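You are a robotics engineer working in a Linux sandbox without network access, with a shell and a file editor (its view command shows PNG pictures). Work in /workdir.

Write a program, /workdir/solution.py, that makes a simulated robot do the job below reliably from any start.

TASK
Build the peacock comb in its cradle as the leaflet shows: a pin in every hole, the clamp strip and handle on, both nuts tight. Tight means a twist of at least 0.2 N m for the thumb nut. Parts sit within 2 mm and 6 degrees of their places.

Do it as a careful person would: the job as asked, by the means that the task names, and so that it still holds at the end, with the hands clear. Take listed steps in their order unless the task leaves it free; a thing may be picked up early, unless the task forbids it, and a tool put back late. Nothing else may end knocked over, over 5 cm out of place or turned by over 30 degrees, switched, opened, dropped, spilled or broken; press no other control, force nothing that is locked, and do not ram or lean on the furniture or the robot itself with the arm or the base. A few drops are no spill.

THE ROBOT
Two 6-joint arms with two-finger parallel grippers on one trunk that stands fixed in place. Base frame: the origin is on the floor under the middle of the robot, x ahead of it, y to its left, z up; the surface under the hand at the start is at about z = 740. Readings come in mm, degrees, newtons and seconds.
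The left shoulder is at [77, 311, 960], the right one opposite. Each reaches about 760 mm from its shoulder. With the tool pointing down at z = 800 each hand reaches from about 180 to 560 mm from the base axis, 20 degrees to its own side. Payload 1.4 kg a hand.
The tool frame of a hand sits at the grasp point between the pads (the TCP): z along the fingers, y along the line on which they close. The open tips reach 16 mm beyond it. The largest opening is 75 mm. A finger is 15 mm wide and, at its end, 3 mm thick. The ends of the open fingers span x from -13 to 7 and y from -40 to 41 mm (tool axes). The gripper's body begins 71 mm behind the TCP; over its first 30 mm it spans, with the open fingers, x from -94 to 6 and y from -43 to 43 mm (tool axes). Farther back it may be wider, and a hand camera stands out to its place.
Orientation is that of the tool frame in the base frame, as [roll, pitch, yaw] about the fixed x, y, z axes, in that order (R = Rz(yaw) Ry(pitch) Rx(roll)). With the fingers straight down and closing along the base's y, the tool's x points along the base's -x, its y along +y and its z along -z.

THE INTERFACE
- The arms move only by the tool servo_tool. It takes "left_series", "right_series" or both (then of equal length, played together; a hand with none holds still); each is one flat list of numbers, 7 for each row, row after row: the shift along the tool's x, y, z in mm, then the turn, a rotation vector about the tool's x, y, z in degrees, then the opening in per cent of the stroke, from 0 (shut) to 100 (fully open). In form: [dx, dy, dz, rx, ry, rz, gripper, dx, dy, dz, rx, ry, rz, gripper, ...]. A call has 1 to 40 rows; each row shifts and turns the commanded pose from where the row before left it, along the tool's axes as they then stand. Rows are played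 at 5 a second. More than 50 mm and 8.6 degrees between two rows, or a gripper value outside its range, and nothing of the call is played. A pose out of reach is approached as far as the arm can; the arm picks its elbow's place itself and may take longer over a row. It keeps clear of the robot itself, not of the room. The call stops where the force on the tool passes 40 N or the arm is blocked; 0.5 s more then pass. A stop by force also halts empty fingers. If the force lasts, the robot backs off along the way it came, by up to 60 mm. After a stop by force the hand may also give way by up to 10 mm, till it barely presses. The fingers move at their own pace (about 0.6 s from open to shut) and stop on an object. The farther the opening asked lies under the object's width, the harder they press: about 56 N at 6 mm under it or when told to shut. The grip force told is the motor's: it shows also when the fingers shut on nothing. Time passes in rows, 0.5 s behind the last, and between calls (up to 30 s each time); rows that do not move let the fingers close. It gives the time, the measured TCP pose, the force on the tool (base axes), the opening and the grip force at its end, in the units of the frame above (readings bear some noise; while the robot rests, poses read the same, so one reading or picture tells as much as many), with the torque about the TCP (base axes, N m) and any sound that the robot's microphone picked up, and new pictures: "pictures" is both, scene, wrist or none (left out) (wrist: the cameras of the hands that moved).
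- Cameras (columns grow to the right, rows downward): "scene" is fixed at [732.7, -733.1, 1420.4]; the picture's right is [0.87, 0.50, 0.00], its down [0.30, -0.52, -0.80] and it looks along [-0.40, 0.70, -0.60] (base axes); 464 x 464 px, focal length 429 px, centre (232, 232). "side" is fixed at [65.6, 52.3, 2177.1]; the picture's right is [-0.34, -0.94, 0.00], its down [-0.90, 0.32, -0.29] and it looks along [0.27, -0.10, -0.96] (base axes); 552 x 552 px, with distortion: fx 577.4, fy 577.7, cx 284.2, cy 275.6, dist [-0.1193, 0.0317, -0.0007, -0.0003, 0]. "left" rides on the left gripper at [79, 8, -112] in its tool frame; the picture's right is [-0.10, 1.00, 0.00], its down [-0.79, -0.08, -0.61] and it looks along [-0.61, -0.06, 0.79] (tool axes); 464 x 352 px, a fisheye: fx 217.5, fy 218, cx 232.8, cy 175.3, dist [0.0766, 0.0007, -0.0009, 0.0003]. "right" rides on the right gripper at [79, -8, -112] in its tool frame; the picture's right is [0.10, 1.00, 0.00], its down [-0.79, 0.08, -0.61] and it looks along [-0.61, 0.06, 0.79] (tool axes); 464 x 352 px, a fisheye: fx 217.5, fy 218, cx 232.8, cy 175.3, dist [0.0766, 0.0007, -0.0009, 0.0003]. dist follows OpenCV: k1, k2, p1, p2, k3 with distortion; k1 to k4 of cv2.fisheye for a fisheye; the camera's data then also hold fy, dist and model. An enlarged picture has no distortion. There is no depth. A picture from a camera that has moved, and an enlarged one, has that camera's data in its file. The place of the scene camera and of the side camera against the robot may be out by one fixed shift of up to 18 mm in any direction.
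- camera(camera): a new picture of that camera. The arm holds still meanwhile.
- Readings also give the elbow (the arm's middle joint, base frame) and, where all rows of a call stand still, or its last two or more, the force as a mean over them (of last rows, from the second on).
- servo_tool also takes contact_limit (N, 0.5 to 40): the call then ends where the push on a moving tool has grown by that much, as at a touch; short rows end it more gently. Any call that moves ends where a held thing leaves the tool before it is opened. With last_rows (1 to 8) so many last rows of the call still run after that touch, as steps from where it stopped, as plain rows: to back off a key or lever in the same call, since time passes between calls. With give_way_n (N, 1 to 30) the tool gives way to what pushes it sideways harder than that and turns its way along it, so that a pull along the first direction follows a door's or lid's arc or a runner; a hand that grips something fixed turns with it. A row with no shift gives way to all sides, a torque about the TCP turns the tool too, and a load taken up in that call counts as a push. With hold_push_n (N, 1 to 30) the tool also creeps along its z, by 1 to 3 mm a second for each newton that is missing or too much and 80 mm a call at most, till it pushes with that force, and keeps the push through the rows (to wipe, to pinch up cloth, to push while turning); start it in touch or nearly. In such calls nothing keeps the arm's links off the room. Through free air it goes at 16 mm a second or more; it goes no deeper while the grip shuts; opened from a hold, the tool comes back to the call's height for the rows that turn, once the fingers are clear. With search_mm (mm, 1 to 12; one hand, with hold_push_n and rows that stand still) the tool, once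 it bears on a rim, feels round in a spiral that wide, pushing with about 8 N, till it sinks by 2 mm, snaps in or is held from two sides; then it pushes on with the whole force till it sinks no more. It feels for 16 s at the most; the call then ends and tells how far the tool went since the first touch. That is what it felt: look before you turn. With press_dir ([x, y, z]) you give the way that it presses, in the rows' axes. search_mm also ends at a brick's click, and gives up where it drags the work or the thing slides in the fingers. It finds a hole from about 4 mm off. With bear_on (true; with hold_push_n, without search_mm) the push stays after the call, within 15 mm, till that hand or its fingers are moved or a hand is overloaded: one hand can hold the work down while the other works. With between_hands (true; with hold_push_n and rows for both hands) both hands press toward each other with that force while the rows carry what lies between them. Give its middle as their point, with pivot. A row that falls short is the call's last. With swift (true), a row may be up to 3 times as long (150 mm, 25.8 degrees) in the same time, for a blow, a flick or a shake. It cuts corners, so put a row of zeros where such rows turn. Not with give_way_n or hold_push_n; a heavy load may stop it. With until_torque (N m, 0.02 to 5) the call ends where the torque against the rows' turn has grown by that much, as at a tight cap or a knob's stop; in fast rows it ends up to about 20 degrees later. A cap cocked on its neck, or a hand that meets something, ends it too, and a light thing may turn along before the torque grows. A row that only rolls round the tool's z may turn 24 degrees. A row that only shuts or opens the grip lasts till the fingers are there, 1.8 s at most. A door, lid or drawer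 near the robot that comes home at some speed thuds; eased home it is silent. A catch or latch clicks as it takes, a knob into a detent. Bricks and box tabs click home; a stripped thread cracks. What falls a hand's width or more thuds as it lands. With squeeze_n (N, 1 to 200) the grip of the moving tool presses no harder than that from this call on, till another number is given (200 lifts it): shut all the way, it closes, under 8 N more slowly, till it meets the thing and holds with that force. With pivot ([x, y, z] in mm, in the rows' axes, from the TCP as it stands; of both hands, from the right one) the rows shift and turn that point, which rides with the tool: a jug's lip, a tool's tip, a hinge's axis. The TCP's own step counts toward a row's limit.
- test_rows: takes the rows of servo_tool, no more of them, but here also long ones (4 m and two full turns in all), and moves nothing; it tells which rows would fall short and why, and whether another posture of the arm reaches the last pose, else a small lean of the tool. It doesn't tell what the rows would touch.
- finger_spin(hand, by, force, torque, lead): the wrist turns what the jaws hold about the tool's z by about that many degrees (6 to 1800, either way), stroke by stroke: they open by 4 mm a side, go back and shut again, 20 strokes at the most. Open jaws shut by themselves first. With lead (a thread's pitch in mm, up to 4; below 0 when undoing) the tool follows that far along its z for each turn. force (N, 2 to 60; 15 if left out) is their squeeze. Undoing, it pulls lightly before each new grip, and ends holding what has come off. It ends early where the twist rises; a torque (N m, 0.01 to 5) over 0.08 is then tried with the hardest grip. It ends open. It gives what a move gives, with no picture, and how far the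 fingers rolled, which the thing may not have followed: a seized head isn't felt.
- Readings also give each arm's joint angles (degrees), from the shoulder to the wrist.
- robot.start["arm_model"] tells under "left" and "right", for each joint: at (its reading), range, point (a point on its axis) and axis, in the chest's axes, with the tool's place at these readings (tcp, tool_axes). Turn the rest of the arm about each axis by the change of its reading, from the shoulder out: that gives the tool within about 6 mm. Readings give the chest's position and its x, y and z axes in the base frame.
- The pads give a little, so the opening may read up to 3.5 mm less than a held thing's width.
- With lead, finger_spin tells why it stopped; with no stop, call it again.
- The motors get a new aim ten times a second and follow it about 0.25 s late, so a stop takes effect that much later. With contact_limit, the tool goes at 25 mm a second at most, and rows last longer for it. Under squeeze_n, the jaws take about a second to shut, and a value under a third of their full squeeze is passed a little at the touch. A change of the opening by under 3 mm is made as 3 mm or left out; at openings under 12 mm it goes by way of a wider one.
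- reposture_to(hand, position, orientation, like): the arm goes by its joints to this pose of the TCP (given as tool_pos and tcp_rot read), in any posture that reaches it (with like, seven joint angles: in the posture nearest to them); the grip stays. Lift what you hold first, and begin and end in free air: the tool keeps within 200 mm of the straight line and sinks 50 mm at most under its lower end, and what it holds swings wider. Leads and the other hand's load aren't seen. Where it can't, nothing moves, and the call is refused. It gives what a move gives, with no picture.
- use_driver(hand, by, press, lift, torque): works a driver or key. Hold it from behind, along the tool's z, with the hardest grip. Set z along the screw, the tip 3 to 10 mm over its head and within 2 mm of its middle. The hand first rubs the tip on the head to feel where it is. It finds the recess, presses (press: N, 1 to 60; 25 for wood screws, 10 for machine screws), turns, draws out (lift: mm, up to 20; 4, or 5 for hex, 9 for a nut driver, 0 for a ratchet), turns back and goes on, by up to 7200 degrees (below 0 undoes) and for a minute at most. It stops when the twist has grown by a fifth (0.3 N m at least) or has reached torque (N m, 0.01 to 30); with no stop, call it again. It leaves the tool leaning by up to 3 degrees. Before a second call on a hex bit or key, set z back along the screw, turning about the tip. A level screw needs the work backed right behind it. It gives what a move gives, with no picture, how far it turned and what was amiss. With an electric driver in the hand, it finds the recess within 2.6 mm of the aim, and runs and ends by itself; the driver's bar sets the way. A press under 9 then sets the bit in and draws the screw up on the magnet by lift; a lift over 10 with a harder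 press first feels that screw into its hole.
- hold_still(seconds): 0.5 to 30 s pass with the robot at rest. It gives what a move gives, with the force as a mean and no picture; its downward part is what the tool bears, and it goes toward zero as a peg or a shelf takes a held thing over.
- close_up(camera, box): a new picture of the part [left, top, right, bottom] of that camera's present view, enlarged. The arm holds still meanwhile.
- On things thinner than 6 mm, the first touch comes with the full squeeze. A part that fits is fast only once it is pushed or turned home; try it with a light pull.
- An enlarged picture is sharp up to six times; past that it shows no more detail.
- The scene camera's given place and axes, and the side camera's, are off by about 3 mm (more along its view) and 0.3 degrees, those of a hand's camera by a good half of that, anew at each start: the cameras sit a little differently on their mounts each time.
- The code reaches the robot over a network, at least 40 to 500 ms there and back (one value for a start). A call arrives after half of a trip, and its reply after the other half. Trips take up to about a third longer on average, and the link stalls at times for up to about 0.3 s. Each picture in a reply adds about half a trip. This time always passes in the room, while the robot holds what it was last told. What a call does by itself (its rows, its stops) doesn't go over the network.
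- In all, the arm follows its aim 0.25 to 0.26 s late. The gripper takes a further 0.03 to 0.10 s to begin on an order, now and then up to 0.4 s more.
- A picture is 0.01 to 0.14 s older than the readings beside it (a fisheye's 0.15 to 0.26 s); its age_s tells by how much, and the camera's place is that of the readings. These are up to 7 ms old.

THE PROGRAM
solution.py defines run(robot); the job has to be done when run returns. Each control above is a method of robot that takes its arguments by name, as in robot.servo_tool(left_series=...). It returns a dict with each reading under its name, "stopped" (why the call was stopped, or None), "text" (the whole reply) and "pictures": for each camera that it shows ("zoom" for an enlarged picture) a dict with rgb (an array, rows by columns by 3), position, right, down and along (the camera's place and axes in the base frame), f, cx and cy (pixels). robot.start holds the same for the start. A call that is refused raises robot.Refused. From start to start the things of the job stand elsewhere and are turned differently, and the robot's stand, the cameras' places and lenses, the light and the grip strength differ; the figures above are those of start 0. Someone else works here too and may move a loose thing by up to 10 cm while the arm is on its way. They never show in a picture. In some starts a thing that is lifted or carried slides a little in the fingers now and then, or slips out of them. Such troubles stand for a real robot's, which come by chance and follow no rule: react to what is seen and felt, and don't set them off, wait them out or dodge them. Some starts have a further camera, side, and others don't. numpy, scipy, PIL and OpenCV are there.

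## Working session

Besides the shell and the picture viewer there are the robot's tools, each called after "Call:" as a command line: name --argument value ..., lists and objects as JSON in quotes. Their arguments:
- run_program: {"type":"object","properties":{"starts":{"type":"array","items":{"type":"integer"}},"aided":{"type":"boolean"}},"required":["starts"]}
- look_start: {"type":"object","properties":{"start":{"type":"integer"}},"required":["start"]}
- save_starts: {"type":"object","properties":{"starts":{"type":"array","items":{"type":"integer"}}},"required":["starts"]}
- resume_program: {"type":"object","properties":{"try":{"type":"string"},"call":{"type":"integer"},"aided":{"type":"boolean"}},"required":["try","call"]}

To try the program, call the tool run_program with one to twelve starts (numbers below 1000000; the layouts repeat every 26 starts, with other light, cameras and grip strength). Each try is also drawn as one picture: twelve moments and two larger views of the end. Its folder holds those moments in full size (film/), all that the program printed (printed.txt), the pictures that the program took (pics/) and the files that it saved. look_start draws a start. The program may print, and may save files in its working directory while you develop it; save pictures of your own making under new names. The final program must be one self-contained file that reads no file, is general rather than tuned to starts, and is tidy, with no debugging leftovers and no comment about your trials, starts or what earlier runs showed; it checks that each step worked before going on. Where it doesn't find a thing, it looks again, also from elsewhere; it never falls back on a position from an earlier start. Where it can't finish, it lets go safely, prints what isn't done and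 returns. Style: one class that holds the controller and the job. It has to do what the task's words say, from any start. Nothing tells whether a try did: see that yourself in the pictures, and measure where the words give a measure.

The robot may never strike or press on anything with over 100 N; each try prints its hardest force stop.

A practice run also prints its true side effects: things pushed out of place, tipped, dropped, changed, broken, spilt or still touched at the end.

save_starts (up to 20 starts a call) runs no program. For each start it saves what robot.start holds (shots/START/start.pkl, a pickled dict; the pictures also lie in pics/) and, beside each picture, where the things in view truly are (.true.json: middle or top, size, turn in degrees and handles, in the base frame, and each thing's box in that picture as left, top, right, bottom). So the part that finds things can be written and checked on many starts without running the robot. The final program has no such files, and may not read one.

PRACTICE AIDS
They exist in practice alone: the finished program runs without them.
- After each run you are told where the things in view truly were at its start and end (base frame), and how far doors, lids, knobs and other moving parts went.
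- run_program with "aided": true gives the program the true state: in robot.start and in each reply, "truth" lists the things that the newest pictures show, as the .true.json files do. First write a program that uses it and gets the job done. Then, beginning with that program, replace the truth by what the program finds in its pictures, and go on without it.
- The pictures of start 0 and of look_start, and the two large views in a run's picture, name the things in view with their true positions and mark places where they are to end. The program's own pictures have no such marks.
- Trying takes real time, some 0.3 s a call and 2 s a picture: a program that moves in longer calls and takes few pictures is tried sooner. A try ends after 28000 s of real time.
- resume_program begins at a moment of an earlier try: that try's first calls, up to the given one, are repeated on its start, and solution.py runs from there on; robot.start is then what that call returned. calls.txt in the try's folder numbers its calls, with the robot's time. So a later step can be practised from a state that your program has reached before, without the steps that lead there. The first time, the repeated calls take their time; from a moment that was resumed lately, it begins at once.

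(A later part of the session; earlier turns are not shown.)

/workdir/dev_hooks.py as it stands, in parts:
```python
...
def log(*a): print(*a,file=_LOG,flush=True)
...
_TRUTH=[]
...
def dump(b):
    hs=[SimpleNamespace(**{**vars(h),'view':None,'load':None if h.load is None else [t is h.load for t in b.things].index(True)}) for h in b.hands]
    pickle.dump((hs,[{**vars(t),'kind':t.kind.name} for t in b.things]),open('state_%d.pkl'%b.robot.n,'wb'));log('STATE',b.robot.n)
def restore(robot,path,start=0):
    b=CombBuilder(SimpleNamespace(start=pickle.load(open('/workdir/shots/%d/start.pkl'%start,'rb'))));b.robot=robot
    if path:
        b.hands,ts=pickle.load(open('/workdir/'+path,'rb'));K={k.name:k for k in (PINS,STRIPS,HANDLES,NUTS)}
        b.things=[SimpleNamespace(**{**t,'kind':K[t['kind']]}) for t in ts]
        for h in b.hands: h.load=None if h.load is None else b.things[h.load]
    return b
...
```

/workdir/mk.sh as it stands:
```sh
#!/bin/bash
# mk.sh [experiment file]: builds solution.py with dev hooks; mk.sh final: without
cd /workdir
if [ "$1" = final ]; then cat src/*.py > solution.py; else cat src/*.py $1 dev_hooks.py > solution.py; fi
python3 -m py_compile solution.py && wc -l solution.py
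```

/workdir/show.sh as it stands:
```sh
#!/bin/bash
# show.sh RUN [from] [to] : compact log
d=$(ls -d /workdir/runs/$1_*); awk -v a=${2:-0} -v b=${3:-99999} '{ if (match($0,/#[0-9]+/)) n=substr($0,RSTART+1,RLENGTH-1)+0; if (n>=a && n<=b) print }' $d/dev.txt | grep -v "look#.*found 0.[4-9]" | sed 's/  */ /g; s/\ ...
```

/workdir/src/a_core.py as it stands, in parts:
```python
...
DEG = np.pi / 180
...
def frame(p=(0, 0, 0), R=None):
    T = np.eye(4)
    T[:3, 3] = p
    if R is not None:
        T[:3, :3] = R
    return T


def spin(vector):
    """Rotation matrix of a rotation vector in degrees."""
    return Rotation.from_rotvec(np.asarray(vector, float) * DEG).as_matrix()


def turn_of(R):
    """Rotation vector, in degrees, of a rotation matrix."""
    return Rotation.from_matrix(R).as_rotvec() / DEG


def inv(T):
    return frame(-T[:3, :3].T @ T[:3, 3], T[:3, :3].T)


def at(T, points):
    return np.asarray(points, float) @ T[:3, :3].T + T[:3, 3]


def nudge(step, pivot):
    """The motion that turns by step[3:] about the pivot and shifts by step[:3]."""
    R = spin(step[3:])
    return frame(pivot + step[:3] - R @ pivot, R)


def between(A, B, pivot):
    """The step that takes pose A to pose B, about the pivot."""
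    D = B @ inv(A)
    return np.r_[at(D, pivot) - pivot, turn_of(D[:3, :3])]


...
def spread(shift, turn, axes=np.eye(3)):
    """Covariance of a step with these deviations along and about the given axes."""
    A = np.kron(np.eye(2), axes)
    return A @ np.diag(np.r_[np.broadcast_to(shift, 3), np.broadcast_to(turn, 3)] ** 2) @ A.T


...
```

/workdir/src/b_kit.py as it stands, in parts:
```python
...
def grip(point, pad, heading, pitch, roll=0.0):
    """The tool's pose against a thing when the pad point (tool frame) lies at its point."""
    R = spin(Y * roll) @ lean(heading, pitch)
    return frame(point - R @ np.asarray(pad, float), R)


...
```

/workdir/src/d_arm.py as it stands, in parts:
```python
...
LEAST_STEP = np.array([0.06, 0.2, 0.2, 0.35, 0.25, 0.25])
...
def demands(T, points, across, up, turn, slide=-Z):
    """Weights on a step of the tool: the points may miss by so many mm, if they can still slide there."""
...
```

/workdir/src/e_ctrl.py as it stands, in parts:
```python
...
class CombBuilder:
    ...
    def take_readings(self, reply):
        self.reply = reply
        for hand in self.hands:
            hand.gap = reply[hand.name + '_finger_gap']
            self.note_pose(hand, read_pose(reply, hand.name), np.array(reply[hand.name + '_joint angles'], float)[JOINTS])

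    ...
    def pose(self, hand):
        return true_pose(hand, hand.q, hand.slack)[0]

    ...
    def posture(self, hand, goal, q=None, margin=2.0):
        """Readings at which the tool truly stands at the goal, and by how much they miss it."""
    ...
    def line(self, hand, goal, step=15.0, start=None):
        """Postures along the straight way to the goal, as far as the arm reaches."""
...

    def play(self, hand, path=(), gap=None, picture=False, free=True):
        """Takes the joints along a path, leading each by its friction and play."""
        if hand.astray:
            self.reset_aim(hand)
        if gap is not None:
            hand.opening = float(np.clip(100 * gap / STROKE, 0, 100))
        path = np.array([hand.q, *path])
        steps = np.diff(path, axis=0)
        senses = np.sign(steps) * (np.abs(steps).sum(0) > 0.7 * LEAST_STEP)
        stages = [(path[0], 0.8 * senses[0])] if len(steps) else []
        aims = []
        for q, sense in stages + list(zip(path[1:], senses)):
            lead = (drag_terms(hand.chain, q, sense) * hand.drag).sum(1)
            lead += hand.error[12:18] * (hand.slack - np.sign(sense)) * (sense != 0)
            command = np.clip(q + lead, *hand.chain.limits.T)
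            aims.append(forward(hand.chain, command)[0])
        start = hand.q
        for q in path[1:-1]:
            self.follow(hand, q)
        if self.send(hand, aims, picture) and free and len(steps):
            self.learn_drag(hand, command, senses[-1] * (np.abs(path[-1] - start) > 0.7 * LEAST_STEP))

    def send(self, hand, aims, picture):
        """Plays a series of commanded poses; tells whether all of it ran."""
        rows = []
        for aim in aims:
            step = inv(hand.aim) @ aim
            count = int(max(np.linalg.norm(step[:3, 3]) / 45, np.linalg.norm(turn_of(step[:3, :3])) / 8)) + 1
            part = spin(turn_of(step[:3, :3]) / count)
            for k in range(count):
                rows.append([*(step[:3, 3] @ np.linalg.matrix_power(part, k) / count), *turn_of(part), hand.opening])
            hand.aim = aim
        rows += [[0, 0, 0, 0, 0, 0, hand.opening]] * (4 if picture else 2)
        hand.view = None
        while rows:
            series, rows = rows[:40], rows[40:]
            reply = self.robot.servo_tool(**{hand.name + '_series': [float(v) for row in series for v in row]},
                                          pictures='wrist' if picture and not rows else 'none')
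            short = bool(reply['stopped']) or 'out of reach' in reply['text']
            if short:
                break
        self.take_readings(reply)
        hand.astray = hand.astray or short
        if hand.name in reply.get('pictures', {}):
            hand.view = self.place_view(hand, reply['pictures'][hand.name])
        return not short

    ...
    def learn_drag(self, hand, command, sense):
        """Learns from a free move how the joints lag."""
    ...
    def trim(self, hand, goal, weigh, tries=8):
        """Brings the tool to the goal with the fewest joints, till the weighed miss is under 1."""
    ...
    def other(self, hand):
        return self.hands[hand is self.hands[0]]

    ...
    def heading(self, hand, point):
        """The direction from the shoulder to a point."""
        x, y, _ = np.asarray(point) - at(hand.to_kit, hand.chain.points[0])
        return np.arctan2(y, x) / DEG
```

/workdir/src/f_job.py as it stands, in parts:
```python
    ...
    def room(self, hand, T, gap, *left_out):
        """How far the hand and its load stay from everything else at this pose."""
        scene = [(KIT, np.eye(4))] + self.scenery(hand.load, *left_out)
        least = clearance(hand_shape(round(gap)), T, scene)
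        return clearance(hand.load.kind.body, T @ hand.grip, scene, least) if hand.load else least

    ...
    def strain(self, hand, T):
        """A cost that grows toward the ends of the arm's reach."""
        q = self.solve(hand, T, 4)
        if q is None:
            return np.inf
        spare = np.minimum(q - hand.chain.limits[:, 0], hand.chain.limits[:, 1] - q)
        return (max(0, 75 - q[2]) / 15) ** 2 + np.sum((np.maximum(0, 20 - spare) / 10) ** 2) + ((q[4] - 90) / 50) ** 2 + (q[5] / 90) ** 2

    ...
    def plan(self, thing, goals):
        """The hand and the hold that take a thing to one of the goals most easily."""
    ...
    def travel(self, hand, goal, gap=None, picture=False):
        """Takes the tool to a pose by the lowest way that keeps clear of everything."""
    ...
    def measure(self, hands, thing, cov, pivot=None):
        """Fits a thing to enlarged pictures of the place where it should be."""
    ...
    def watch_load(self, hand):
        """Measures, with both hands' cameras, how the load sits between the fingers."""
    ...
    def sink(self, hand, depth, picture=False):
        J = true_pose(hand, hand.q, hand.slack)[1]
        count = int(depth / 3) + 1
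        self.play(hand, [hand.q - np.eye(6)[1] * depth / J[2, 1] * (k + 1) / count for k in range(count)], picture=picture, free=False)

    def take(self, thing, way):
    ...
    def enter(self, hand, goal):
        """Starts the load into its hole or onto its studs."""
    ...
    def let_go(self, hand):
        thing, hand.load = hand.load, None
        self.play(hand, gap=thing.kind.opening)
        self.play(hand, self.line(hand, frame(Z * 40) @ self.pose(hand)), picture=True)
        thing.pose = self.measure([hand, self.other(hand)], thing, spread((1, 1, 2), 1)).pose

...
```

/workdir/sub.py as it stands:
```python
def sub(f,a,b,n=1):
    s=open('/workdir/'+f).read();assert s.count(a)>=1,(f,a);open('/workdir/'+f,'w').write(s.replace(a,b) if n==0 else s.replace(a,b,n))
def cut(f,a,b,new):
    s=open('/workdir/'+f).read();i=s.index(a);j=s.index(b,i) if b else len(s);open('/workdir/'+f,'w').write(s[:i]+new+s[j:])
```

```bash
cd /workdir && ./show.sh 018 | grep -v "428.0, -66" | cut -c1-170 | tail -42
```

```text
 TRUE thumb nut [512.0, -129.0, 841.0] -96.0 0 [834.0, 849.0] {}
#35 r t764 r19 at [-2.4 -107.1 856.8] err [0.2 -1.2 1.9 0.1 -0.1 0.6] dq [5. 2.1 -3.5 4.6 37. 111.2] F [-2.4, -2.0, -0.2] [-0.05, 0.06, 0.03] gap 24.7 55.8
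 TRUE thumb nut [512.0, -129.0, 841.0] -96.0 0 [834.0, 849.0] {}
#36 r t766 r0 at [-4.2 -106.4 855.4] err [-1.8 0.7 -1.4 -0.2 0.2 0.3] dq F [-3.6, -2.8, -0.3] [0.1, 0.01, 0.03] gap 37.6 0.1
 measure nut [0.72 -108.8 833.71] [0.58 -0.55 -35.37] moved [0.49 -0.22 -1.41 -0. -0.03 -0.] found 0.35 n 315 [0.15 0.14 0.12 0.43 0.4 0.01]
 snap 2 nut
STATE 38
 TRUE thumb nut [512.0, -129.0, 841.0] -96.0 0 [834.0, 849.0] {}
#39 r t773 r19 at [0.1 -114.7 857.1] err [1.1 -3.5 2.4 -0.1 -0.2 -0.2] dq [-4.6 -1.3 2.7 -4.6 -36.6 -109.8] F [-2.1, -0.3, 0.1] [-0.03, -0.01, -0.04] gap 37.6 0.0
 TRUE thumb nut [512.0, -129.0, 841.0] -96.0 0 [834.0, 849.0] {}
#40 r t774 r0 at [-1.7 -114.8 857.] err [-1.8 -0.1 -0.1 0.2 0.5 -0.] dq F [-2.6, 0.1, 1.1] [-0.04, -0.08, -0.03] gap 24.1 56.2
 TRUE thumb nut [512.0, -129.0, 841.0] 155.0 0 [833.0, 848.0] {}
#41 r t780 r19 at [-2.9 -106.9 856.6] err [-0.2 -1. 2.2 0.4 0. 0.6] dq [5.1 2. -3.2 4.2 37.1 111.1] F [-4.1, -1.1, -0.2] [-0.11, 0.05, 0.04] gap 24.1 55.6
 TRUE thumb nut [512.0, -129.0, 841.0] 155.0 0 [833.0, 848.0] {}
#42 r t781 r0 at [-3.7 -107.3 856.3] err [-0.9 -0.4 -0.3 -0.1 0.3 0.] dq F [-3.8, -2.0, -0.2] [0.01, 0.02, 0.02] gap 38.2 0.1
 TRUE thumb nut [512.0, -129.0, 841.0] 155.0 0 [833.0, 848.0] {}
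#43 r t786 r19 at [-1.2 -115.1 856.7] err [-0.2 -3.9 2.3 0. -0. 0.1] dq [-4.4 -1.3 3. -4.9 -36.3 -110.] F [-3.7, -0.5, -0.5] [0.0, -0.02, -0.03] gap 38.2 0.1
 TRUE thumb nut [512.0, -129.0, 841.0] 155.0 0 [833.0, 848.0] {}
#44 r t788 r0 at [-1.7 -115.1 856.6] err [-0.5 -0. -0.1 0.1 0.2 -0.1] dq F [-3.9, -0.5, 0.7] [-0.04, -0.12, 0.04] gap 24.7 56.0
 TRUE thumb nut [512.0, -129.0, 840.0] 46.0 0 [833.0, 848.0] {}
#45 r t793 r19 at [-3. -107. 856.1] err [-0.3 -1.1 2. 0.3 -0.2 1.] dq [5.1 2.2 -3.5 4.5 37.1 111.3] F [-3.8, -1.7, 0.9] [-0.06, 0.05, 0.05] gap 24.5 55.7
 TRUE thumb nut [512.0, -129.0, 840.0] 46.0 0 [833.0, 848.0] {}
#46 r t795 r0 at [-3. -106.8 856.4] err [-0. 0.3 0.3 0. 0. 0.1] dq F [1.3, -0.1, -0.2] [-0.03, 0.01, -0.04] gap 37.4 0.1
 TRUE thumb nut [512.0, -129.0, 840.0] 46.0 0 [833.0, 848.0] {}
#47 r t800 r19 at [-2.4 -115.1 855.5] err [-1.4 -3.9 1.4 0.1 -0.1 0.1] dq [-4.5 -0.9 2.4 -4.1 -36.4 -109.5] F [-4.7, -0.1, -0.1] [0.01, -0.04, -0.05] gap 37.4 0.0
 TRUE thumb nut [512.0, -129.0, 840.0] 46.0 0 [833.0, 848.0] {}
#48 r t802 r0 at [-2.1 -115.1 855.7] err [0.3 -0. 0.2 0. 0. -0.1] dq F [-3.6, -0.7, 0.4] [-0.05, -0.05, -0.07] gap 24.7 56.3
 TRUE thumb nut [512.0, -129.0, 840.0] -63.0 0 [833.0, 848.0] {}
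#49 r t807 r19 at [-3.1 -106.8 855.4] err [-0.4 -0.9 1.6 0.3 0. 0.7] dq [5.1 2.4 -4.1 5. 37. 111.2] F [-5.2, -1.9, 0.4] [0.04, -0.1, 0.04] gap 24.7 56.2
 TRUE thumb nut [512.0, -129.0, 840.0] -63.0 0 [833.0, 848.0] {}
#50 r t808 r0 at [-3.3 -106.9 855.2] err [-0.3 -0.1 -0.2 -0.1 0.2 -0.3] dq F [-3.2, -2.0, -0.3] [0.08, -0.03, 0.04] gap 37.6 0.0
 TRUE thumb nut [512.0, -129.0, 840.0] -63.0 0 [833.0, 848.0] {}
#51 r t814 r19 at [-2.2 -115.3 855.2] err [-1.1 -4.1 1.4 0. 0. 0.1] dq [-4.5 -1.5 3.1 -5. -36.4 -110.2] F [-3.9, -1.0, 1.2] [0.01, -0.02, -0.02] gap 37.6 0.0
 TRUE thumb nut [512.0, -129.0, 840.0] -63.0 0 [833.0, 848.0] {}
#52 r t815 r0 at [-2.1 -115.1 855.3] err [0.1 0.2 0.1 0. 0.1 -0.] dq F [-5.7, -1.8, 0.3] [0.01, -0.12, 0.02] gap 24.1 56.1
 TRUE thumb nut [512.0, -129.0, 840.0] -172.0 0 [832.0, 847.0] {}
#53 r t820 r19 at [-3.1 -106.9 854.7] err [-0.4 -1. 1.2 0.3 -0.2 0.6] dq [5.1 2.3 -3.8 4.7 37.1 111.3] F [-3.9, -1.2, 0.2] [-0.06, -0.03, 0.05] gap 24.1 56.6
 TRUE thumb nut [512.0, -129.0, 840.0] -172.0 0 [832.0, 847.0] {}
#54 r t822 r0 at [-4. -105.5 854.6] err [-0.9 1.4 -0.1 -0.1 -0.1 0.4] dq F [-0.5, 0.3, -0.1] [0.01, 0.01, -0.01] gap 38.2 0.0
 measure nut [0.86 -108.88 832.45] [0.87 -0.43 -35.37] moved [0.13 -0.07 -1.26 0.31 0.03 0.] found 0.41 n 316 [0.15 0.13 0.11 0.42 0.39 0.01]
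 snap 3 nut
STATE 56
```

```bash
cd /workdir && cat > exp/e8.py <<'EOF'


def run(robot):
    _TRUTH.append('thumb nut')
    b=restore(robot,'runs/018_start0/state_56.pkl');b.take_readings(robot.hold_still(seconds=0.5))
    nut=b.things[-1];h=b.hands[1]
    axis=np.array([*nut.pose[:2,3],0.])
    def arc(T,by,drop=0):
        n=int(abs(by)/6)+1;q=h.q;path=[]
        for s in np.arange(1,n+1)/n:
            q,m=b.posture(h,nudge(np.r_[0,0,-drop*s,0,0,by*s],axis)@T,q);path.append(q)
            if m>1: log('MISS',m)
        return path
    hold=grip(Z*10,(1,0,11.5),0,22)
    T0=b.pose(h);head=np.arctan2(T0[1,2],T0[0,2])/DEG;log('heading',head)
    z=nut.pose[2,3]
    def P(a): return frame((*axis[:2],z),spin(Z*a))@hold
    for k in range(4):
        b.play(h,arc(P(head),110),picture=True)
        G=P(head+110);b.trim(h,G,demands(G,at(G,(0,0,12)),1,1,2))
        b.play(h,gap=0);T=b.pose(h)
        n=1 if k<1 else 11
        for i in range(n):
            b.play(h,arc(nudge(np.r_[0,0,0,0,0,-110*i/n],axis)@T,-110/n),free=False)
            if abs(b.reply['right_moment'][2])>0.6: break
        b.play(h,gap=38,picture=True)
        nut.pose=b.measure([h,b.other(h)],nut,spread((.7,.7,1),2)).pose;z=nut.pose[2,3]
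        dump(b)
        if i<n-1: break
EOF
./mk.sh exp/e8.py
```

```text
1091 solution.py
```

Call:
resume_program --try "018_start0" --call 402 --aided true

```text
start 0: the program ran to its end; ended at 948 s after 64 calls; force stops 0; side effects: none; picture: runs/019_start0/film.png
truly, at the start (base frame, mm): comb pin middle [531.0, 180.0, 788.0], turned -90.0 degrees; comb pin middle [531.0, 222.0, 788.0], turned -90.0 degrees; comb pin middle [531.0, 264.0, 788.0], turned -90.0 degrees; comb pin middle [531.0, 306.0, 788.0], turned -90.0 degrees; comb pin middle [531.0, -220.0, 788.0], turned -90.0 degrees; comb pin middle [531.0, -262.0, 788.0], turned -90.0 degrees; comb pin middle [531.0, -304.0, 788.0], turned -90.0 degrees; comb pin middle [531.0, -346.0, 788.0], turned -90.0 degrees; clamp strip middle [406.0, 180.0, 765.0], turned -90.0 degrees; comb handle middle [406.0, -220.0, 775.0], turned -90.0 degrees; thumb nut middle [428.0, -66.0, 760.0], turned 125.0 degrees; thumb nut middle [456.0, -192.0, 760.0], turned -65.0 degrees
truly, at the end (base frame, mm): comb pin middle [501.0, 57.0, 790.0], turned -105.0 degrees; comb pin middle [501.0, 13.0, 790.0], turned -105.0 degrees; comb pin middle [500.0, -31.0, 790.0], turned -75.0 degrees; comb pin middle [500.0, -75.0, 790.0], turned -60.0 degrees; clamp strip middle [511.0, -21.0, 827.0], turned -90.0 degrees; comb handle middle [511.0, -22.0, 853.0], turned -90.0 degrees; thumb nut middle [428.0, -66.0, 760.0], turned 124.0 degrees; thumb nut middle [511.0, -129.0, 839.0], turned 108.0 degrees; comb bar middle [511.0, -21.0, 821.0], turned -90.0 degrees; kit board middle [481.0, -20.0, 773.0], turned -90.0 degrees; leaflet middle [774.0, 61.0, 873.0], turned -90.0 degrees
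```

```bash
cd /workdir && tail -3 runs/018_start0/calls.txt | cut -c1-200; ./show.sh 019 | grep -v "428.0, -66" | cut -c1-170 | tail -82
```

```text
400 822.5 s servo_tool
401 822.9 s close_up
402 823.4 s close_up
#22 r t870 r2 at [-3.5 -111.4 851.9] err [0.1 -0.6 0. 0.3 -0.2 0.5] dq [0.8 -0.1 0.2 -0.8 4.4 10.1] F [4.5, 1.7, -0.7] [0.05, -0.05, 0.06] gap 24.7 55.9
 TRUE thumb nut [511.0, -129.0, 839.0] 28.0 0 [832.0, 847.0] {}
#23 r t872 r2 at [-4.5 -110.4 851.6] err [-0.7 -0.4 -0.4 0.4 -0.5 0.3] dq [0.8 0.1 -0.2 -0.1 4.7 10.4] F [0.4, -0.3, 0.3] [0.02, 0.03, 0.03] gap 24.7 55.9
 TRUE thumb nut [511.0, -129.0, 839.0] 18.0 0 [832.0, 847.0] {}
#24 r t874 r2 at [-4.2 -109.6 851.5] err [-0.3 -0.4 -0.4 0.4 -0.2 0.4] dq [0.7 0.9 -1.8 1.8 4.5 10.1] F [-3.1, -1.8, -0.1] [0.12, -0.11, 0.04] gap 24.7 56.2
 TRUE thumb nut [511.0, -129.0, 839.0] 8.0 0 [832.0, 847.0] {}
#25 r t876 r2 at [-4.3 -108.7 851.4] err [-0.4 -0.4 -0.5 0.3 -0.2 0.5] dq [0.7 0.9 -1.8 2.3 4.5 10.2] F [-2.4, -1.2, -0.1] [0.14, -0.12, 0.06] gap 24.7 56.3
 TRUE thumb nut [511.0, -129.0, 839.0] -3.0 0 [832.0, 847.0] {}
#26 r t877 r2 at [-4.4 -108. 851.3] err [-0.6 -0.4 -0.6 0.3 -0.2 0.2] dq [0.7 1.3 -2.5 3.3 4.2 10.5] F [-4.3, -2.2, -0.3] [0.1, -0.11, 0.03] gap 24.7 56.2
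 TRUE thumb nut [511.0, -129.0, 839.0] -12.0 0 [832.0, 847.0] {}
#27 r t879 r2 at [-3.6 -107.5 851.4] err [-0.2 -0.7 -0.5 0.4 -0. 0.4] dq [0.6 1.8 -3.5 4.5 3.8 10.4] F [-4.4, -1.5, 0.3] [-0.01, -0.12, 0.05] gap 24.7 56.5
 TRUE thumb nut [511.0, -129.0, 839.0] -22.0 0 [832.0, 847.0] {}
#28 r t881 r2 at [-3.1 -106.9 851.7] err [-0.1 -0.9 -0.3 0.3 -0.1 0.3] dq [0.6 2. -3.9 5.2 3.5 10.9] F [-3.8, -0.9, 0.5] [0.03, -0.12, 0.04] gap 24.7 55.9
 TRUE thumb nut [511.0, -129.0, 839.0] -32.0 0 [832.0, 847.0] {}
#29 r t883 r2 at [-2.7 -105.8 851.6] err [-0.3 -0.4 -0.3 0.2 -0.1 0.2] dq [0.5 2.5 -4.7 6.1 2.7 11.] F [-0.4, -0.2, 0.2] [0.02, -0.04, 0.06] gap 24.7 55.9
 TRUE thumb nut [511.0, -129.0, 839.0] -32.0 0 [832.0, 847.0] {}
#30 r t885 r0 at [-3.2 -105.7 851.7] err [-0.5 0.1 0. -0. 0. 0.] dq F [-0.5, -1.0, 0.3] [0.05, 0.0, 0.08] gap 37.6 0.1
 measure nut [0.71 -108.82 831.96] [2.09 -0.14 -35.35] moved [-0.19 0.04 -0.22 0.78 0.32 0.02] found 0.34 n 314 [0.16 0.14 0.11 0.43 0.4 0.01]
 snap 2 nut
STATE 32
 TRUE thumb nut [511.0, -129.0, 839.0] -32.0 0 [832.0, 847.0] {}
#33 r t892 r19 at [-0.9 -113.1 854.2] err [-0.8 -1. 1.2 0.2 -0.2 -0.1] dq [-5.2 -0.5 0.8 -1.9 -38.1 -110.7] F [-4.7, -1.2, -1.0] [0.0, -0.06, -0.02] gap 37.6 0.1
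 TRUE thumb nut [512.0, -129.0, 839.0] -32.0 0 [832.0, 847.0] {}
#34 r t894 r0 at [-1.5 -113.4 854.1] err [-0.6 -0.3 -0.1 -0. 0.1 0.] dq F [-3.7, -1.3, 0.5] [0.06, 0.02, 0.02] gap 24.1 55.8
 TRUE thumb nut [511.0, -129.0, 839.0] -42.0 0 [832.0, 847.0] {}
#35 r t895 r2 at [-2.5 -112.9 854.4] err [-0.2 0.1 0.3 0.2 -0.3 0.3] dq [0.4 -1.6 3.1 -4.4 2.7 10.5] F [4.8, 1.7, 0.4] [-0.02, 0.11, 0.07] gap 24.1 55.7
 TRUE thumb nut [511.0, -129.0, 839.0] -52.0 0 [832.0, 847.0] {}
#36 r t897 r2 at [-2.9 -112.7 854.4] err [0. -0.4 0.3 0.3 -0.4 0.4] dq [0.5 -0.9 1.8 -3.1 3.4 10.5] F [5.0, 0.9, 1.0] [0.01, 0.14, 0.09] gap 24.1 55.8
 TRUE thumb nut [511.0, -129.0, 839.0] -62.0 0 [832.0, 847.0] {}
#37 r t899 r2 at [-4. -111.6 854.] err [-0.5 0. -0.1 0.4 -0.4 0.1] dq [0.6 -0.5 0.9 -1.9 3.9 10.5] F [4.0, 1.3, 0.9] [0.01, 0.11, 0.06] gap 24.1 55.6
 TRUE thumb nut [511.0, -129.0, 839.0] -72.0 0 [832.0, 847.0] {}
#38 r t901 r2 at [-4.4 -110.8 854.] err [-0.5 0. -0.1 0.2 0. 0.1] dq [0.6 -0. 0.1 -0.7 4.1 10.] F [4.1, 1.5, -0.2] [0.09, -0.01, 0.08] gap 24.1 55.5
 TRUE thumb nut [511.0, -129.0, 839.0] -82.0 0 [832.0, 847.0] {}
#39 r t903 r2 at [-4.3 -110.4 854.] err [-0.1 -0.4 -0.1 0.2 -0.1 0.3] dq [0.6 -0.1 0.1 -0.5 4.2 9.9] F [3.2, 1.4, 1.9] [-0.01, 0.01, 0.08] gap 24.1 56.4
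 TRUE thumb nut [511.0, -129.0, 839.0] -91.0 0 [832.0, 847.0] {}
#40 r t904 r2 at [-4.6 -109.6 853.6] err [-0.3 -0.6 -0.5 0.1 -0.1 0.7] dq [0.7 0.3 -0.6 0.6 4.3 10.2] F [-3.0, -1.6, -0.4] [-0.04, -0.12, 0.07] gap 24.1 56.4
 TRUE thumb nut [511.0, -129.0, 839.0] -102.0 0 [832.0, 847.0] {}
#41 r t906 r2 at [-4.8 -108.5 853.9] err [-0.5 -0.3 -0.1 0.1 0. 0.1] dq [0.6 0.7 -1.5 1.9 4.3 10.6] F [-3.6, -2.8, -0.8] [0.09, -0.14, 0.05] gap 24.1 56.7
 TRUE thumb nut [511.0, -129.0, 839.0] -112.0 0 [832.0, 847.0] {}
#42 r t908 r2 at [-4.4 -107.9 853.9] err [-0.4 -0.6 -0.2 0.1 -0.4 0.5] dq [0.5 1. -1.8 2.4 3.8 10.1] F [-4.5, -0.9, -1.0] [-0.1, 0.02, 0.05] gap 24.1 56.0
 TRUE thumb nut [511.0, -129.0, 839.0] -122.0 0 [832.0, 847.0] {}
#43 r t910 r2 at [-4.6 -107.1 853.9] err [-0.9 -0.6 -0.2 0. -0.1 0.6] dq [0.5 1.7 -3.3 4.3 3.4 10.7] F [-1.9, -1.3, -1.0] [-0.06, -0.09, 0.08] gap 24.1 55.8
 TRUE thumb nut [511.0, -129.0, 839.0] -132.0 0 [831.0, 847.0] {}
#44 r t912 r2 at [-4.1 -106.5 853.8] err [-0.9 -0.7 -0.3 0. -0.1 0.4] dq [0.4 2. -3.7 4.8 3.1 11.] F [-3.6, -1.4, 0.1] [-0.06, -0.13, 0.03] gap 24.1 56.3
 TRUE thumb nut [511.0, -129.0, 839.0] -142.0 0 [831.0, 847.0] {}
#45 r t914 r2 at [-3.2 -105.6 854.1] err [-0.6 -0.5 -0. 0.1 -0.1 0.6] dq [0.3 2.3 -4.4 5.6 2.4 11.] F [-3.9, -1.4, -0.6] [-0.04, -0.08, 0.01] gap 24.1 55.8
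 TRUE thumb nut [511.0, -129.0, 839.0] -142.0 0 [831.0, 846.0] {}
#46 r t916 r0 at [-3.6 -105.8 853.9] err [-0.4 -0.2 -0.1 -0.1 0.1 0.] dq F [-0.9, -0.6, -1.1] [-0.01, 0.04, 0.01] gap 38.2 0.0
 measure nut [0.92 -109.06 831.31] [1.82 0.13 -35.35] moved [0.21 -0.24 -0.65 -0.17 0.33 0.01] found 0.35 n 315 [0.17 0.14 0.12 0.43 0.42 0.01]
 snap 3 nut
STATE 48
 TRUE thumb nut [511.0, -129.0, 839.0] -142.0 0 [831.0, 846.0] {}
#49 r t923 r19 at [-0.3 -112.7 853.1] err [-0.2 -0.6 0.8 -0.1 -0.4 -0.2] dq [-4.9 -0.4 1.2 -2.5 -37.1 -110.5] F [-3.8, -1.1, 0.0] [-0.03, -0.04, -0.04] gap 38.2 0.0
 TRUE thumb nut [512.0, -129.0, 839.0] -141.0 0 [831.0, 846.0] {}
#50 r t925 r0 at [-1.5 -113. 853.3] err [-1.1 -0.3 0.2 -0. 0.3 0.] dq F [-4.7, 0.0, 0.2] [0.04, -0.12, -0.04] gap 24.7 55.9
 TRUE thumb nut [511.0, -129.0, 839.0] -151.0 0 [831.0, 847.0] {}
#51 r t927 r2 at [-2.2 -112.3 853.5] err [-0.1 0.2 0.2 0.2 -0.5 0.2] dq [0.4 -1.6 2.9 -4.3 2.7 10.5] F [4.0, 1.5, 0.7] [0.05, 0.09, 0.06] gap 24.7 55.7
 TRUE thumb nut [511.0, -129.0, 839.0] -161.0 0 [831.0, 846.0] {}
#52 r t929 r2 at [-2.7 -112. 853.4] err [0.1 0. 0.1 0.3 -0.4 0.3] dq [0.4 -0.7 1.3 -2.5 3.3 10.4] F [4.0, 0.5, 0.7] [0.01, 0.18, 0.07] gap 24.7 56.0
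 TRUE thumb nut [511.0, -129.0, 839.0] -171.0 0 [831.0, 846.0] {}
#53 r t930 r2 at [-3.3 -111.2 853.4] err [-0. 0.1 0.1 0.4 -0.5 0.5] dq [0.5 -0.4 0.9 -1.7 3.7 10.4] F [4.6, 2.2, 0.3] [-0.01, -0.01, 0.02] gap 24.7 55.5
 TRUE thumb nut [511.0, -129.0, 839.0] 179.0 0 [831.0, 846.0] {}
#54 r t932 r2 at [-4. -110.8 853.4] err [-0.4 -0.2 0.1 0.1 -0.1 0.3] dq [0.6 -0. 0.1 -0.6 4.2 10.3] F [4.9, 0.7, -0.1] [0.04, -0.02, 0.06] gap 24.7 56.1
 TRUE thumb nut [511.0, -129.0, 839.0] 169.0 0 [831.0, 846.0] {}
#55 r t934 r2 at [-4.5 -110. 853.4] err [-0.6 -0.2 0.1 0. -0.4 0.6] dq [0.6 0.1 -0.1 -0.3 4.1 10.1] F [4.0, 2.4, -0.3] [-0.05, 0.13, 0.07] gap 24.7 56.2
 TRUE thumb nut [511.0, -129.0, 839.0] 159.0 0 [831.0, 846.0] {}
#56 r t936 r2 at [-4.6 -109.3 853.2] err [-0.6 -0.4 -0.1 0.1 -0. 0.6] dq [0.5 0.7 -1.2 1.2 4. 10.4] F [-4.2, -2.4, -0.8] [-0.03, -0.1, 0.05] gap 24.7 55.7
 TRUE thumb nut [511.0, -129.0, 839.0] 148.0 0 [831.0, 846.0] {}
#57 r t938 r2 at [-4.7 -108.5 852.9] err [-0.8 -0.4 -0.4 0.1 -0.2 0.2] dq [0.6 0.7 -1.4 1.7 4.1 10.5] F [-3.7, -2.0, -0.9] [-0.08, -0.03, 0.07] gap 24.7 55.6
 TRUE thumb nut [511.0, -129.0, 839.0] 139.0 0 [831.0, 846.0] {}
#58 r t940 r2 at [-4.5 -107.8 853.1] err [-0.8 -0.5 -0.2 0.1 -0.3 0.7] dq [0.5 1.2 -2.4 2.9 3.7 10.2] F [-4.1, -1.5, 0.2] [-0.09, 0.0, 0.08] gap 24.7 56.1
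 TRUE thumb nut [511.0, -129.0, 839.0] 129.0 0 [831.0, 846.0] {}
#59 r t942 r2 at [-4.4 -107.2 853.1] err [-1.1 -0.7 -0.3 0.1 -0.2 0.7] dq [0.4 1.7 -3.3 4.2 3.5 10.9] F [-4.3, -2.1, 0.2] [-0.09, 0.04, 0.03] gap 24.7 55.8
 TRUE thumb nut [511.0, -129.0, 839.0] 119.0 0 [831.0, 846.0] {}
#60 r t943 r2 at [-3.9 -106.5 853.] err [-1.1 -0.6 -0.3 0.1 -0.2 0.4] dq [0.4 2.2 -4.1 5.1 3. 11.1] F [-5.2, -1.9, -0.3] [0.02, -0.11, 0.06] gap 24.7 55.8
 TRUE thumb nut [511.0, -129.0, 839.0] 108.0 0 [831.0, 846.0] {}
#61 r t945 r2 at [-3.5 -105.4 853.2] err [-1.2 -0.1 -0.1 0.2 -0.2 0.2] dq [0.3 2.4 -4.6 5.8 2.4 11.] F [-3.6, -3.1, 0.5] [0.14, -0.06, 0.05] gap 24.7 56.2
 TRUE thumb nut [511.0, -129.0, 839.0] 108.0 0 [831.0, 846.0] {}
#62 r t947 r0 at [-3.6 -105.7 853.2] err [-0.1 -0.3 -0. -0.1 0.1 -0.2] dq F [-2.0, -2.0, -0.2] [0.09, 0.0, 0.04] gap 37.6 0.1
 measure nut [0.5 -108.9 831.23] [1.93 0.48 -35.34] moved [-0.42 0.16 -0.07 0.21 0.29 0.01] found 0.36 n 306 [0.18 0.15 0.13 0.43 0.41 0.01]
 snap 4 nut
STATE 64
```

```bash
cd /workdir && python3 - <<'EOF'
from sub import *
sub('src/e_ctrl.py','''    def play(self, hand, path=(), gap=None, picture=False, free=True):
        """Takes the joints along a path, leading each by its friction and play."""
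        if hand.astray:
''','''    def play(self, hand, path=(), gap=None, picture=False, free=True, **limits):
        """Takes the joints along a path, leading each by its friction and play; tells whether all of it ran."""
        if hand.astray and len(path):
''')
sub('src/e_ctrl.py','''        if self.send(hand, aims, picture) and free and len(steps):
            self.learn_drag(hand, command, senses[-1] * (np.abs(path[-1] - start) > 0.7 * LEAST_STEP))

    def send(self, hand, aims, picture):''','''        ran = self.send(hand, aims, picture, limits)
        if ran and free and len(steps):
            self.learn_drag(hand, command, senses[-1] * (np.abs(path[-1] - start) > 0.7 * LEAST_STEP))
        return ran

    def send(self, hand, aims, picture, limits):''')
sub('src/e_ctrl.py',"""pictures='wrist' if picture and not rows else 'none')""","""pictures='wrist' if picture and not rows else 'none', **limits)""")
EOF
cat > exp/e8.py <<'EOF'

    def sweep(self, hand, nut):
        """The widest run of tool poses round a nut, in the order of tightening."""
        middle, best = self.heading(hand, nut.pose[:3, 3]), (-np.inf, [])
        for pitch in (16, 22, 28, 34):
            poses = [frame(nut.pose[:3, 3]) @ grip(Z * 10, (1, 0, 11.5), middle + a, pitch) for a in range(100, -101, -5)]
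            costs = np.array([self.strain(hand, T) + 100 * (self.room(hand, T, 40, nut) < 3) for T in poses])
            for count in (27, 23, 19, 15):
                for k in range(len(poses) - count + 1):
                    score = count / 4 - costs[k:k + count].max() - ((pitch - 20) / 12) ** 2
                    if score > best[0]:
                        best = (score, poses[k:k + count], pitch, 100 - 5 * k)
        log('SWEEP', hand.name, best[0], len(best[1]), best[2:])
        return [inv(frame(nut.pose[:3, 3])) @ T for T in best[1]]

    def through(self, hand, poses):
        path = [hand.q]
        for T in poses:
            path.append(self.posture(hand, T, path[-1])[0])
        return path[1:]

    def stroke(self, hand, nut, holds, torque, picture=False):
        poses = [frame(nut.pose[:3, 3]) @ hold for hold in holds]
        here = self.pose(hand)
        k = int(np.argmin([np.linalg.norm(turn_of(T[:3, :3].T @ here[:3, :3])) for T in poses]))
        self.play(hand, self.through(hand, poses[k::-1]), picture=picture)
        self.trim(hand, poses[0], demands(poses[0], at(poses[0], (0, 0, 12)), 1.3, 1.5, 3))
        self.play(hand, gap=0)
        start = self.pose(hand)
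        axis = at(start, (1, 0, 11.5))
        ran = self.play(hand, self.through(hand, [nudge(np.r_[0, 0, -0.05 * k, 0, 0, -5 * k], axis) @ start for k in range(1, len(poses))]), free=False, until_torque=torque)
        by = -between(start, self.pose(hand), axis)[5]
        log('STROKE', by, ran)
        self.play(hand, gap=38, picture=picture)
        nut.pose = frame(-Z * by / 360) @ nut.pose
        if picture:
            nut.pose = self.measure([hand, self.other(hand)], nut, spread((.7, .7, .5), 1)).pose
        return by, ran


def run(robot):
    _TRUTH.extend(['thumb nut','clamp strip'])
    b=restore(robot,'runs/018_start0/state_56.pkl');b.take_readings(robot.hold_still(seconds=0.5))
    r=b.hands[1];b.play(r,b.line(r,frame(Z*50)@b.pose(r)))
    nut=b.things[-2];goal=frame((0,108,840))
    way=b.plan(nut,[goal]);h=way.hand
    log('PLAN',h.name,way.cost,way.hold[:3,2],(way.goal@way.hold)[:3,2])
    b.take(nut,way);b.enter(h,way.goal);dump(b)
    b.sink(h,4,True);b.watch_load(h);b.let_go(h);dump(b)
    h=b.hands[0]
    holds=b.sweep(h,nut)
    b.travel(h,frame(Z*30)@frame(nut.pose[:3,3])@holds[0],38,True)
    for k in range(30):
        by,ran=b.stroke(h,nut,holds,0.3,k%5==0)
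        if k%5==0 or nut.pose[2,3]<833: dump(b)
        if not ran: break
    nut.pose = b.measure([h, b.other(h)], nut, spread((.7, .7, .5), 1)).pose
    dump(b)
EOF
./mk.sh exp/e8.py
```

```text
1122 solution.py
```

Call:
resume_program --try "018_start0" --call 402 --aided true

```text
start 0: the program ran to its end; ended at 1353 s after 181 calls; force stops 0; side effects: peacock bar tipped; picture: runs/020_start0/film.png
truly, at the start (base frame, mm): comb pin middle [531.0, 180.0, 788.0], turned -90.0 degrees; comb pin middle [531.0, 222.0, 788.0], turned -90.0 degrees; comb pin middle [531.0, 264.0, 788.0], turned -90.0 degrees; comb pin middle [531.0, 306.0, 788.0], turned -90.0 degrees; comb pin middle [531.0, -220.0, 788.0], turned -90.0 degrees; comb pin middle [531.0, -262.0, 788.0], turned -90.0 degrees; comb pin middle [531.0, -304.0, 788.0], turned -90.0 degrees; comb pin middle [531.0, -346.0, 788.0], turned -90.0 degrees; clamp strip middle [406.0, 180.0, 765.0], turned -90.0 degrees; comb handle middle [406.0, -220.0, 775.0], turned -90.0 degrees; thumb nut middle [428.0, -66.0, 760.0], turned 125.0 degrees; thumb nut middle [456.0, -192.0, 760.0], turned -65.0 degrees
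truly, at the end (base frame, mm): comb pin middle [668.0, -8.0, 786.0], turned -81.0 degrees; comb pin middle [663.0, 35.0, 786.0], turned -80.0 degrees; comb pin middle [679.0, -95.0, 783.0], turned -86.0 degrees; comb pin middle [674.0, -52.0, 784.0], turned -85.0 degrees; clamp strip middle [636.0, -23.0, 772.0], turned -83.0 degrees; comb handle middle [610.0, -26.0, 769.0], turned -83.0 degrees; thumb nut middle [609.0, 83.0, 773.0], turned 109.0 degrees; thumb nut middle [634.0, -132.0, 766.0], turned -49.0 degrees; kit board middle [481.0, -20.0, 773.0], turned -90.0 degrees; comb bar middle [640.0, -22.0, 771.0], turned -83.0 degrees; leaflet middle [790.0, 62.0, 873.0], turned -89.0 degrees
```

```bash
cd /workdir && ./show.sh 020 | grep -v "TRUE\|snap\|^#" | cut -c1-170 | tail -70;  ./show.sh 020 | tail -32 | cut -c1-170
```

```text
PLAN left 0.25561792425778834 [0.47 0. -0.88] [0.41 -0.23 -0.88]
 look#5 l zoom [0. -0. -0. 0. 0. 0.] found 0.00 n 0 UNSURE
 measure nut [-83.67 -45.77 753.08] [-0.09 -0.05 -45.] moved [-0.67 0.23 0.08 -0.1 -0.02 -0.] found 0.37 n 202 [0.19 0.21 0.22 0.26 0.26 0.]
 measure nut [-83.5 -45.9 753.03] [-0.2 -0.05 -45.] moved [0.16 -0.12 -0.05 -0.1 0.05 -0.] found 0.44 n 218 [0.18 0.19 0.17 0.24 0.25 0.]
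 grip [5.3 -0.15 20.67] [-0.47 0. -0.88]
 measure nut [-1.7 107.29 859.07] [-0.27 0.18 -29.84] moved [0.43 -0.11 -0.39 -0.44 -0.1 0.] found 0.51 n 219 [0.08 0.05 0.05 0.36 0.32 0.]
 grip [5.1 -0.03 21.21] [-0.46 0.01 -0.89]
 miss 6.182840744230633
 miss 1.5772328697078435
 miss 1.5772328697078435
 miss 1.5772328697078435
 measure nut [0.02 107.71 851.61] [0.11 0.83 -31.05] moved [0.03 -0.01 0.06 -0.25 0.26 0.] found 0.48 n 223 [0.08 0.06 0.05 0.37 0.34 0.01]
 grip [5.05 -0.02 21.18] [-0.46 0.01 -0.89]
 measure nut [-0.06 107.76 842.41] [0.22 1.72 -31.06] moved [0.04 -0.02 0.32 0.02 0.15 0.] found 0.47 n 216 [0.08 0.06 0.05 0.37 0.33 0.01]
 grip [4.87 -0.02 20.91] [-0.47 0.02 -0.88]
STATE 23
 measure nut [-0.14 107.95 837.96] [-0.72 -0.02 -31.05] moved [-0.01 0.12 -0.18 -1.51 -1.75 0.03] found 0.48 n 219 [0.08 0.06 0.05 0.39 0.36 0.02]
 grip [5.01 0.08 21.04] [-0.43 0.02 -0.9]
 measure nut [-0.14 107.6 838.04] [-0.62 -0.42 -31.05] moved [-0. -0.35 0.08 -0.01 -0.41 0.] found 0.44 n 293 [0.1 0.09 0.06 0.43 0.42 0.]
STATE 30
SWEEP left 4.849698189716284 27 (28, 65)
STROKE 129.89263382263508 True
 measure nut [0.4 106.95 837.56] [-0.61 -0.02 -31.05] moved [0.54 -0.65 -0.13 0.12 0.38 -0.] found 0.43 n 281 [0.08 0.13 0.06 0.35 0.42 0.01]
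STATE 40
STROKE 129.7742203668366 True
STROKE 129.7625740259283 True
STROKE 129.66403425719113 True
STROKE 129.5725222738993 True
STROKE 129.87311979213882 True
 measure nut [0.53 106.81 835.75] [-0.79 0.05 -31.05] moved [0.13 -0.14 -0. -0.15 0.11 -0.] found 0.38 n 282 [0.08 0.13 0.07 0.35 0.44 0.]
STATE 66
STROKE 129.52362666817308 True
STROKE 129.37367676576022 True
STROKE 129.60412734845187 True
STROKE 129.7081598681868 True
STROKE 129.93365986193928 True
 measure nut [0.56 106.72 833.92] [-0.77 0.08 -31.05] moved [0.03 -0.09 -0.03 0.03 0.02 -0.] found 0.38 n 286 [0.08 0.14 0.07 0.36 0.43 0.01]
STATE 96
STROKE 129.50618577276518 True
STROKE 129.72000350203734 True
STROKE 129.76793771355005 True
STATE 112
STROKE 129.62537967189434 True
STATE 117
STROKE 129.91936768792812 True
 measure nut [0.17 106.7 832.28] [-0.91 0.21 -31.06] moved [-0.39 -0.02 0.17 -0.1 0.17 -0.] found 0.36 n 277 [0.09 0.14 0.07 0.36 0.45 0.01]
STATE 127
STROKE 129.03118151691297 True
STATE 135
STROKE 127.11196368724202 True
STATE 141
STROKE 126.85237646846657 True
STATE 153
STROKE 126.80065512719877 True
STATE 165
 !! call 176 servo_tool stopped in row 22 (left hand): the held thing left the tool; the commanded pose is now the measured one ['stopped in row 22 (left hand): the held 
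STROKE 99.36006119218398 False
 look#178 l zoom [0.33 -0.04 -0.39 -0.02 0.02 0.01] found 0.25 n 120 UNSURE
 look#179 r zoom [-0.04 -0.02 -0.03 0. -0. -0.01] found 0.32 n 371 
 measure nut [0.49 106.37 830.28] [-1.07 0.75 -31.06] moved [0.32 -0.33 -0.31 -0.01 0.56 -0.01] found 0.04 n 231 [0.2 0.23 0.19 0.84 0.82 0.01]
STATE 179
 look#180 l zoom [0.28 -0.03 -0.27 -0.03 -0.01 0.02] found 0.27 n 115 UNSURE
 look#181 r zoom [-0.03 -0.02 -0.02 0. -0. -0.01] found 0.32 n 372 
 measure nut [0.78 106.06 829.94] [-1.29 1.27 -31.06] moved [0.29 -0.31 -0.33 -0.07 0.54 -0.01] found 0.05 n 216 [0.19 0.22 0.18 0.81 0.77 0.02]
STATE 181
 TRUE clamp strip [511.0, -21.0, 825.0] -90.0 0 [821.0, 830.0] {}
 TRUE thumb nut [512.0, 87.0, 839.0] 28.0 0 [832.0, 847.0] {}
 TRUE thumb nut [511.0, -129.0, 840.0] -172.0 0 [832.0, 847.0] {}
#173 l t1340 r1 at [-1.7 102.1 856.2] err [1.1 -0.8 4.6 -0. -0.1 -0.] dq [0. 0.4 0. 0. 0. 0.] F [-3.8, 3.0, 0.2] [0.01, 0.0, -0.02] gap 37.6 0.0
 TRUE clamp strip [511.0, -21.0, 825.0] -90.0 0 [821.0, 830.0] {}
 TRUE thumb nut [512.0, 87.0, 839.0] 28.0 0 [832.0, 847.0] {}
 TRUE thumb nut [511.0, -129.0, 840.0] -172.0 0 [832.0, 847.0] {}
#174 l t1342 r1 at [-1.6 102. 856.4] err [1.1 -0.9 4.7 -0.1 -0.2 0.1] dq [0. 0.6 0. 0. 0. -0.3] F [-4.6, 3.6, 0.2] [-0.02, -0.01, 0.03] gap 37.6 0.1
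 TRUE clamp strip [511.0, -21.0, 825.0] -90.0 1 [821.0, 830.0] {}
 TRUE thumb nut [511.0, 88.0, 839.0] 28.0 0 [832.0, 847.0] {}
 TRUE thumb nut [511.0, -128.0, 840.0] -172.0 0 [832.0, 847.0] {}
#175 l t1343 r0 at [-3.5 103.6 856.4] err [-1.8 1.6 0. 0.6 0.4 0.] dq F [-5.3, 4.3, -1.0] [-0.16, -0.08, 0.04] gap 24.7 55.6
 !! call 176 servo_tool stopped in row 22 (left hand): the held thing left the tool; the commanded pose is now the measured one ['stopped in row 22 (left hand): the held 
 TRUE clamp strip [600.0, -23.0, 802.0] -91.0 159 [791.0, 812.0] {}
 TRUE thumb nut [597.0, 85.0, 788.0] 156.0 159 [775.0, 801.0] {}
 TRUE thumb nut [593.0, -131.0, 788.0] -11.0 159 [776.0, 800.0] {}
#176 l t1348 r26 at [1. 109.4 861.5] err [2.6 -2. 6.4 -0.3 -0.5 30.6] dq [-8.6 -11.8 22.3 -20.7 -50.4 -134.3] F [-1.3, 1.0, 0.0] [0.02, -0.06, 0.1] gap 0.0 43.4
STROKE 99.36006119218398 False
 TRUE clamp strip [636.0, -23.0, 772.0] -83.0 95 [749.0, 794.0] {}
 TRUE thumb nut [609.0, 83.0, 773.0] 109.0 95 [756.0, 790.0] {}
 TRUE thumb nut [634.0, -132.0, 766.0] -49.0 95 [751.0, 782.0] {}
#177 l t1350 r0 at [0.7 108.1 861.8] err [-0.3 -1.2 0.3 0.1 -0.1 -0.1] dq F [0.3, -0.5, -0.9] [0.0, 0.0, 0.01] gap 38.0 0.1
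 look#178 l zoom [0.33 -0.04 -0.39 -0.02 0.02 0.01] found 0.25 n 120 UNSURE
 look#179 r zoom [-0.04 -0.02 -0.03 0. -0. -0.01] found 0.32 n 371 
 measure nut [0.49 106.37 830.28] [-1.07 0.75 -31.06] moved [0.32 -0.33 -0.31 -0.01 0.56 -0.01] found 0.04 n 231 [0.2 0.23 0.19 0.84 0.82 0.01]
 snap 12 nut
STATE 179
 look#180 l zoom [0.28 -0.03 -0.27 -0.03 -0.01 0.02] found 0.27 n 115 UNSURE
 look#181 r zoom [-0.03 -0.02 -0.02 0. -0. -0.01] found 0.32 n 372 
 measure nut [0.78 106.06 829.94] [-1.29 1.27 -31.06] moved [0.29 -0.31 -0.33 -0.07 0.54 -0.01] found 0.05 n 216 [0.19 0.22 0.18 0.81 0.77 0.02]
 snap 13 nut
STATE 181
```

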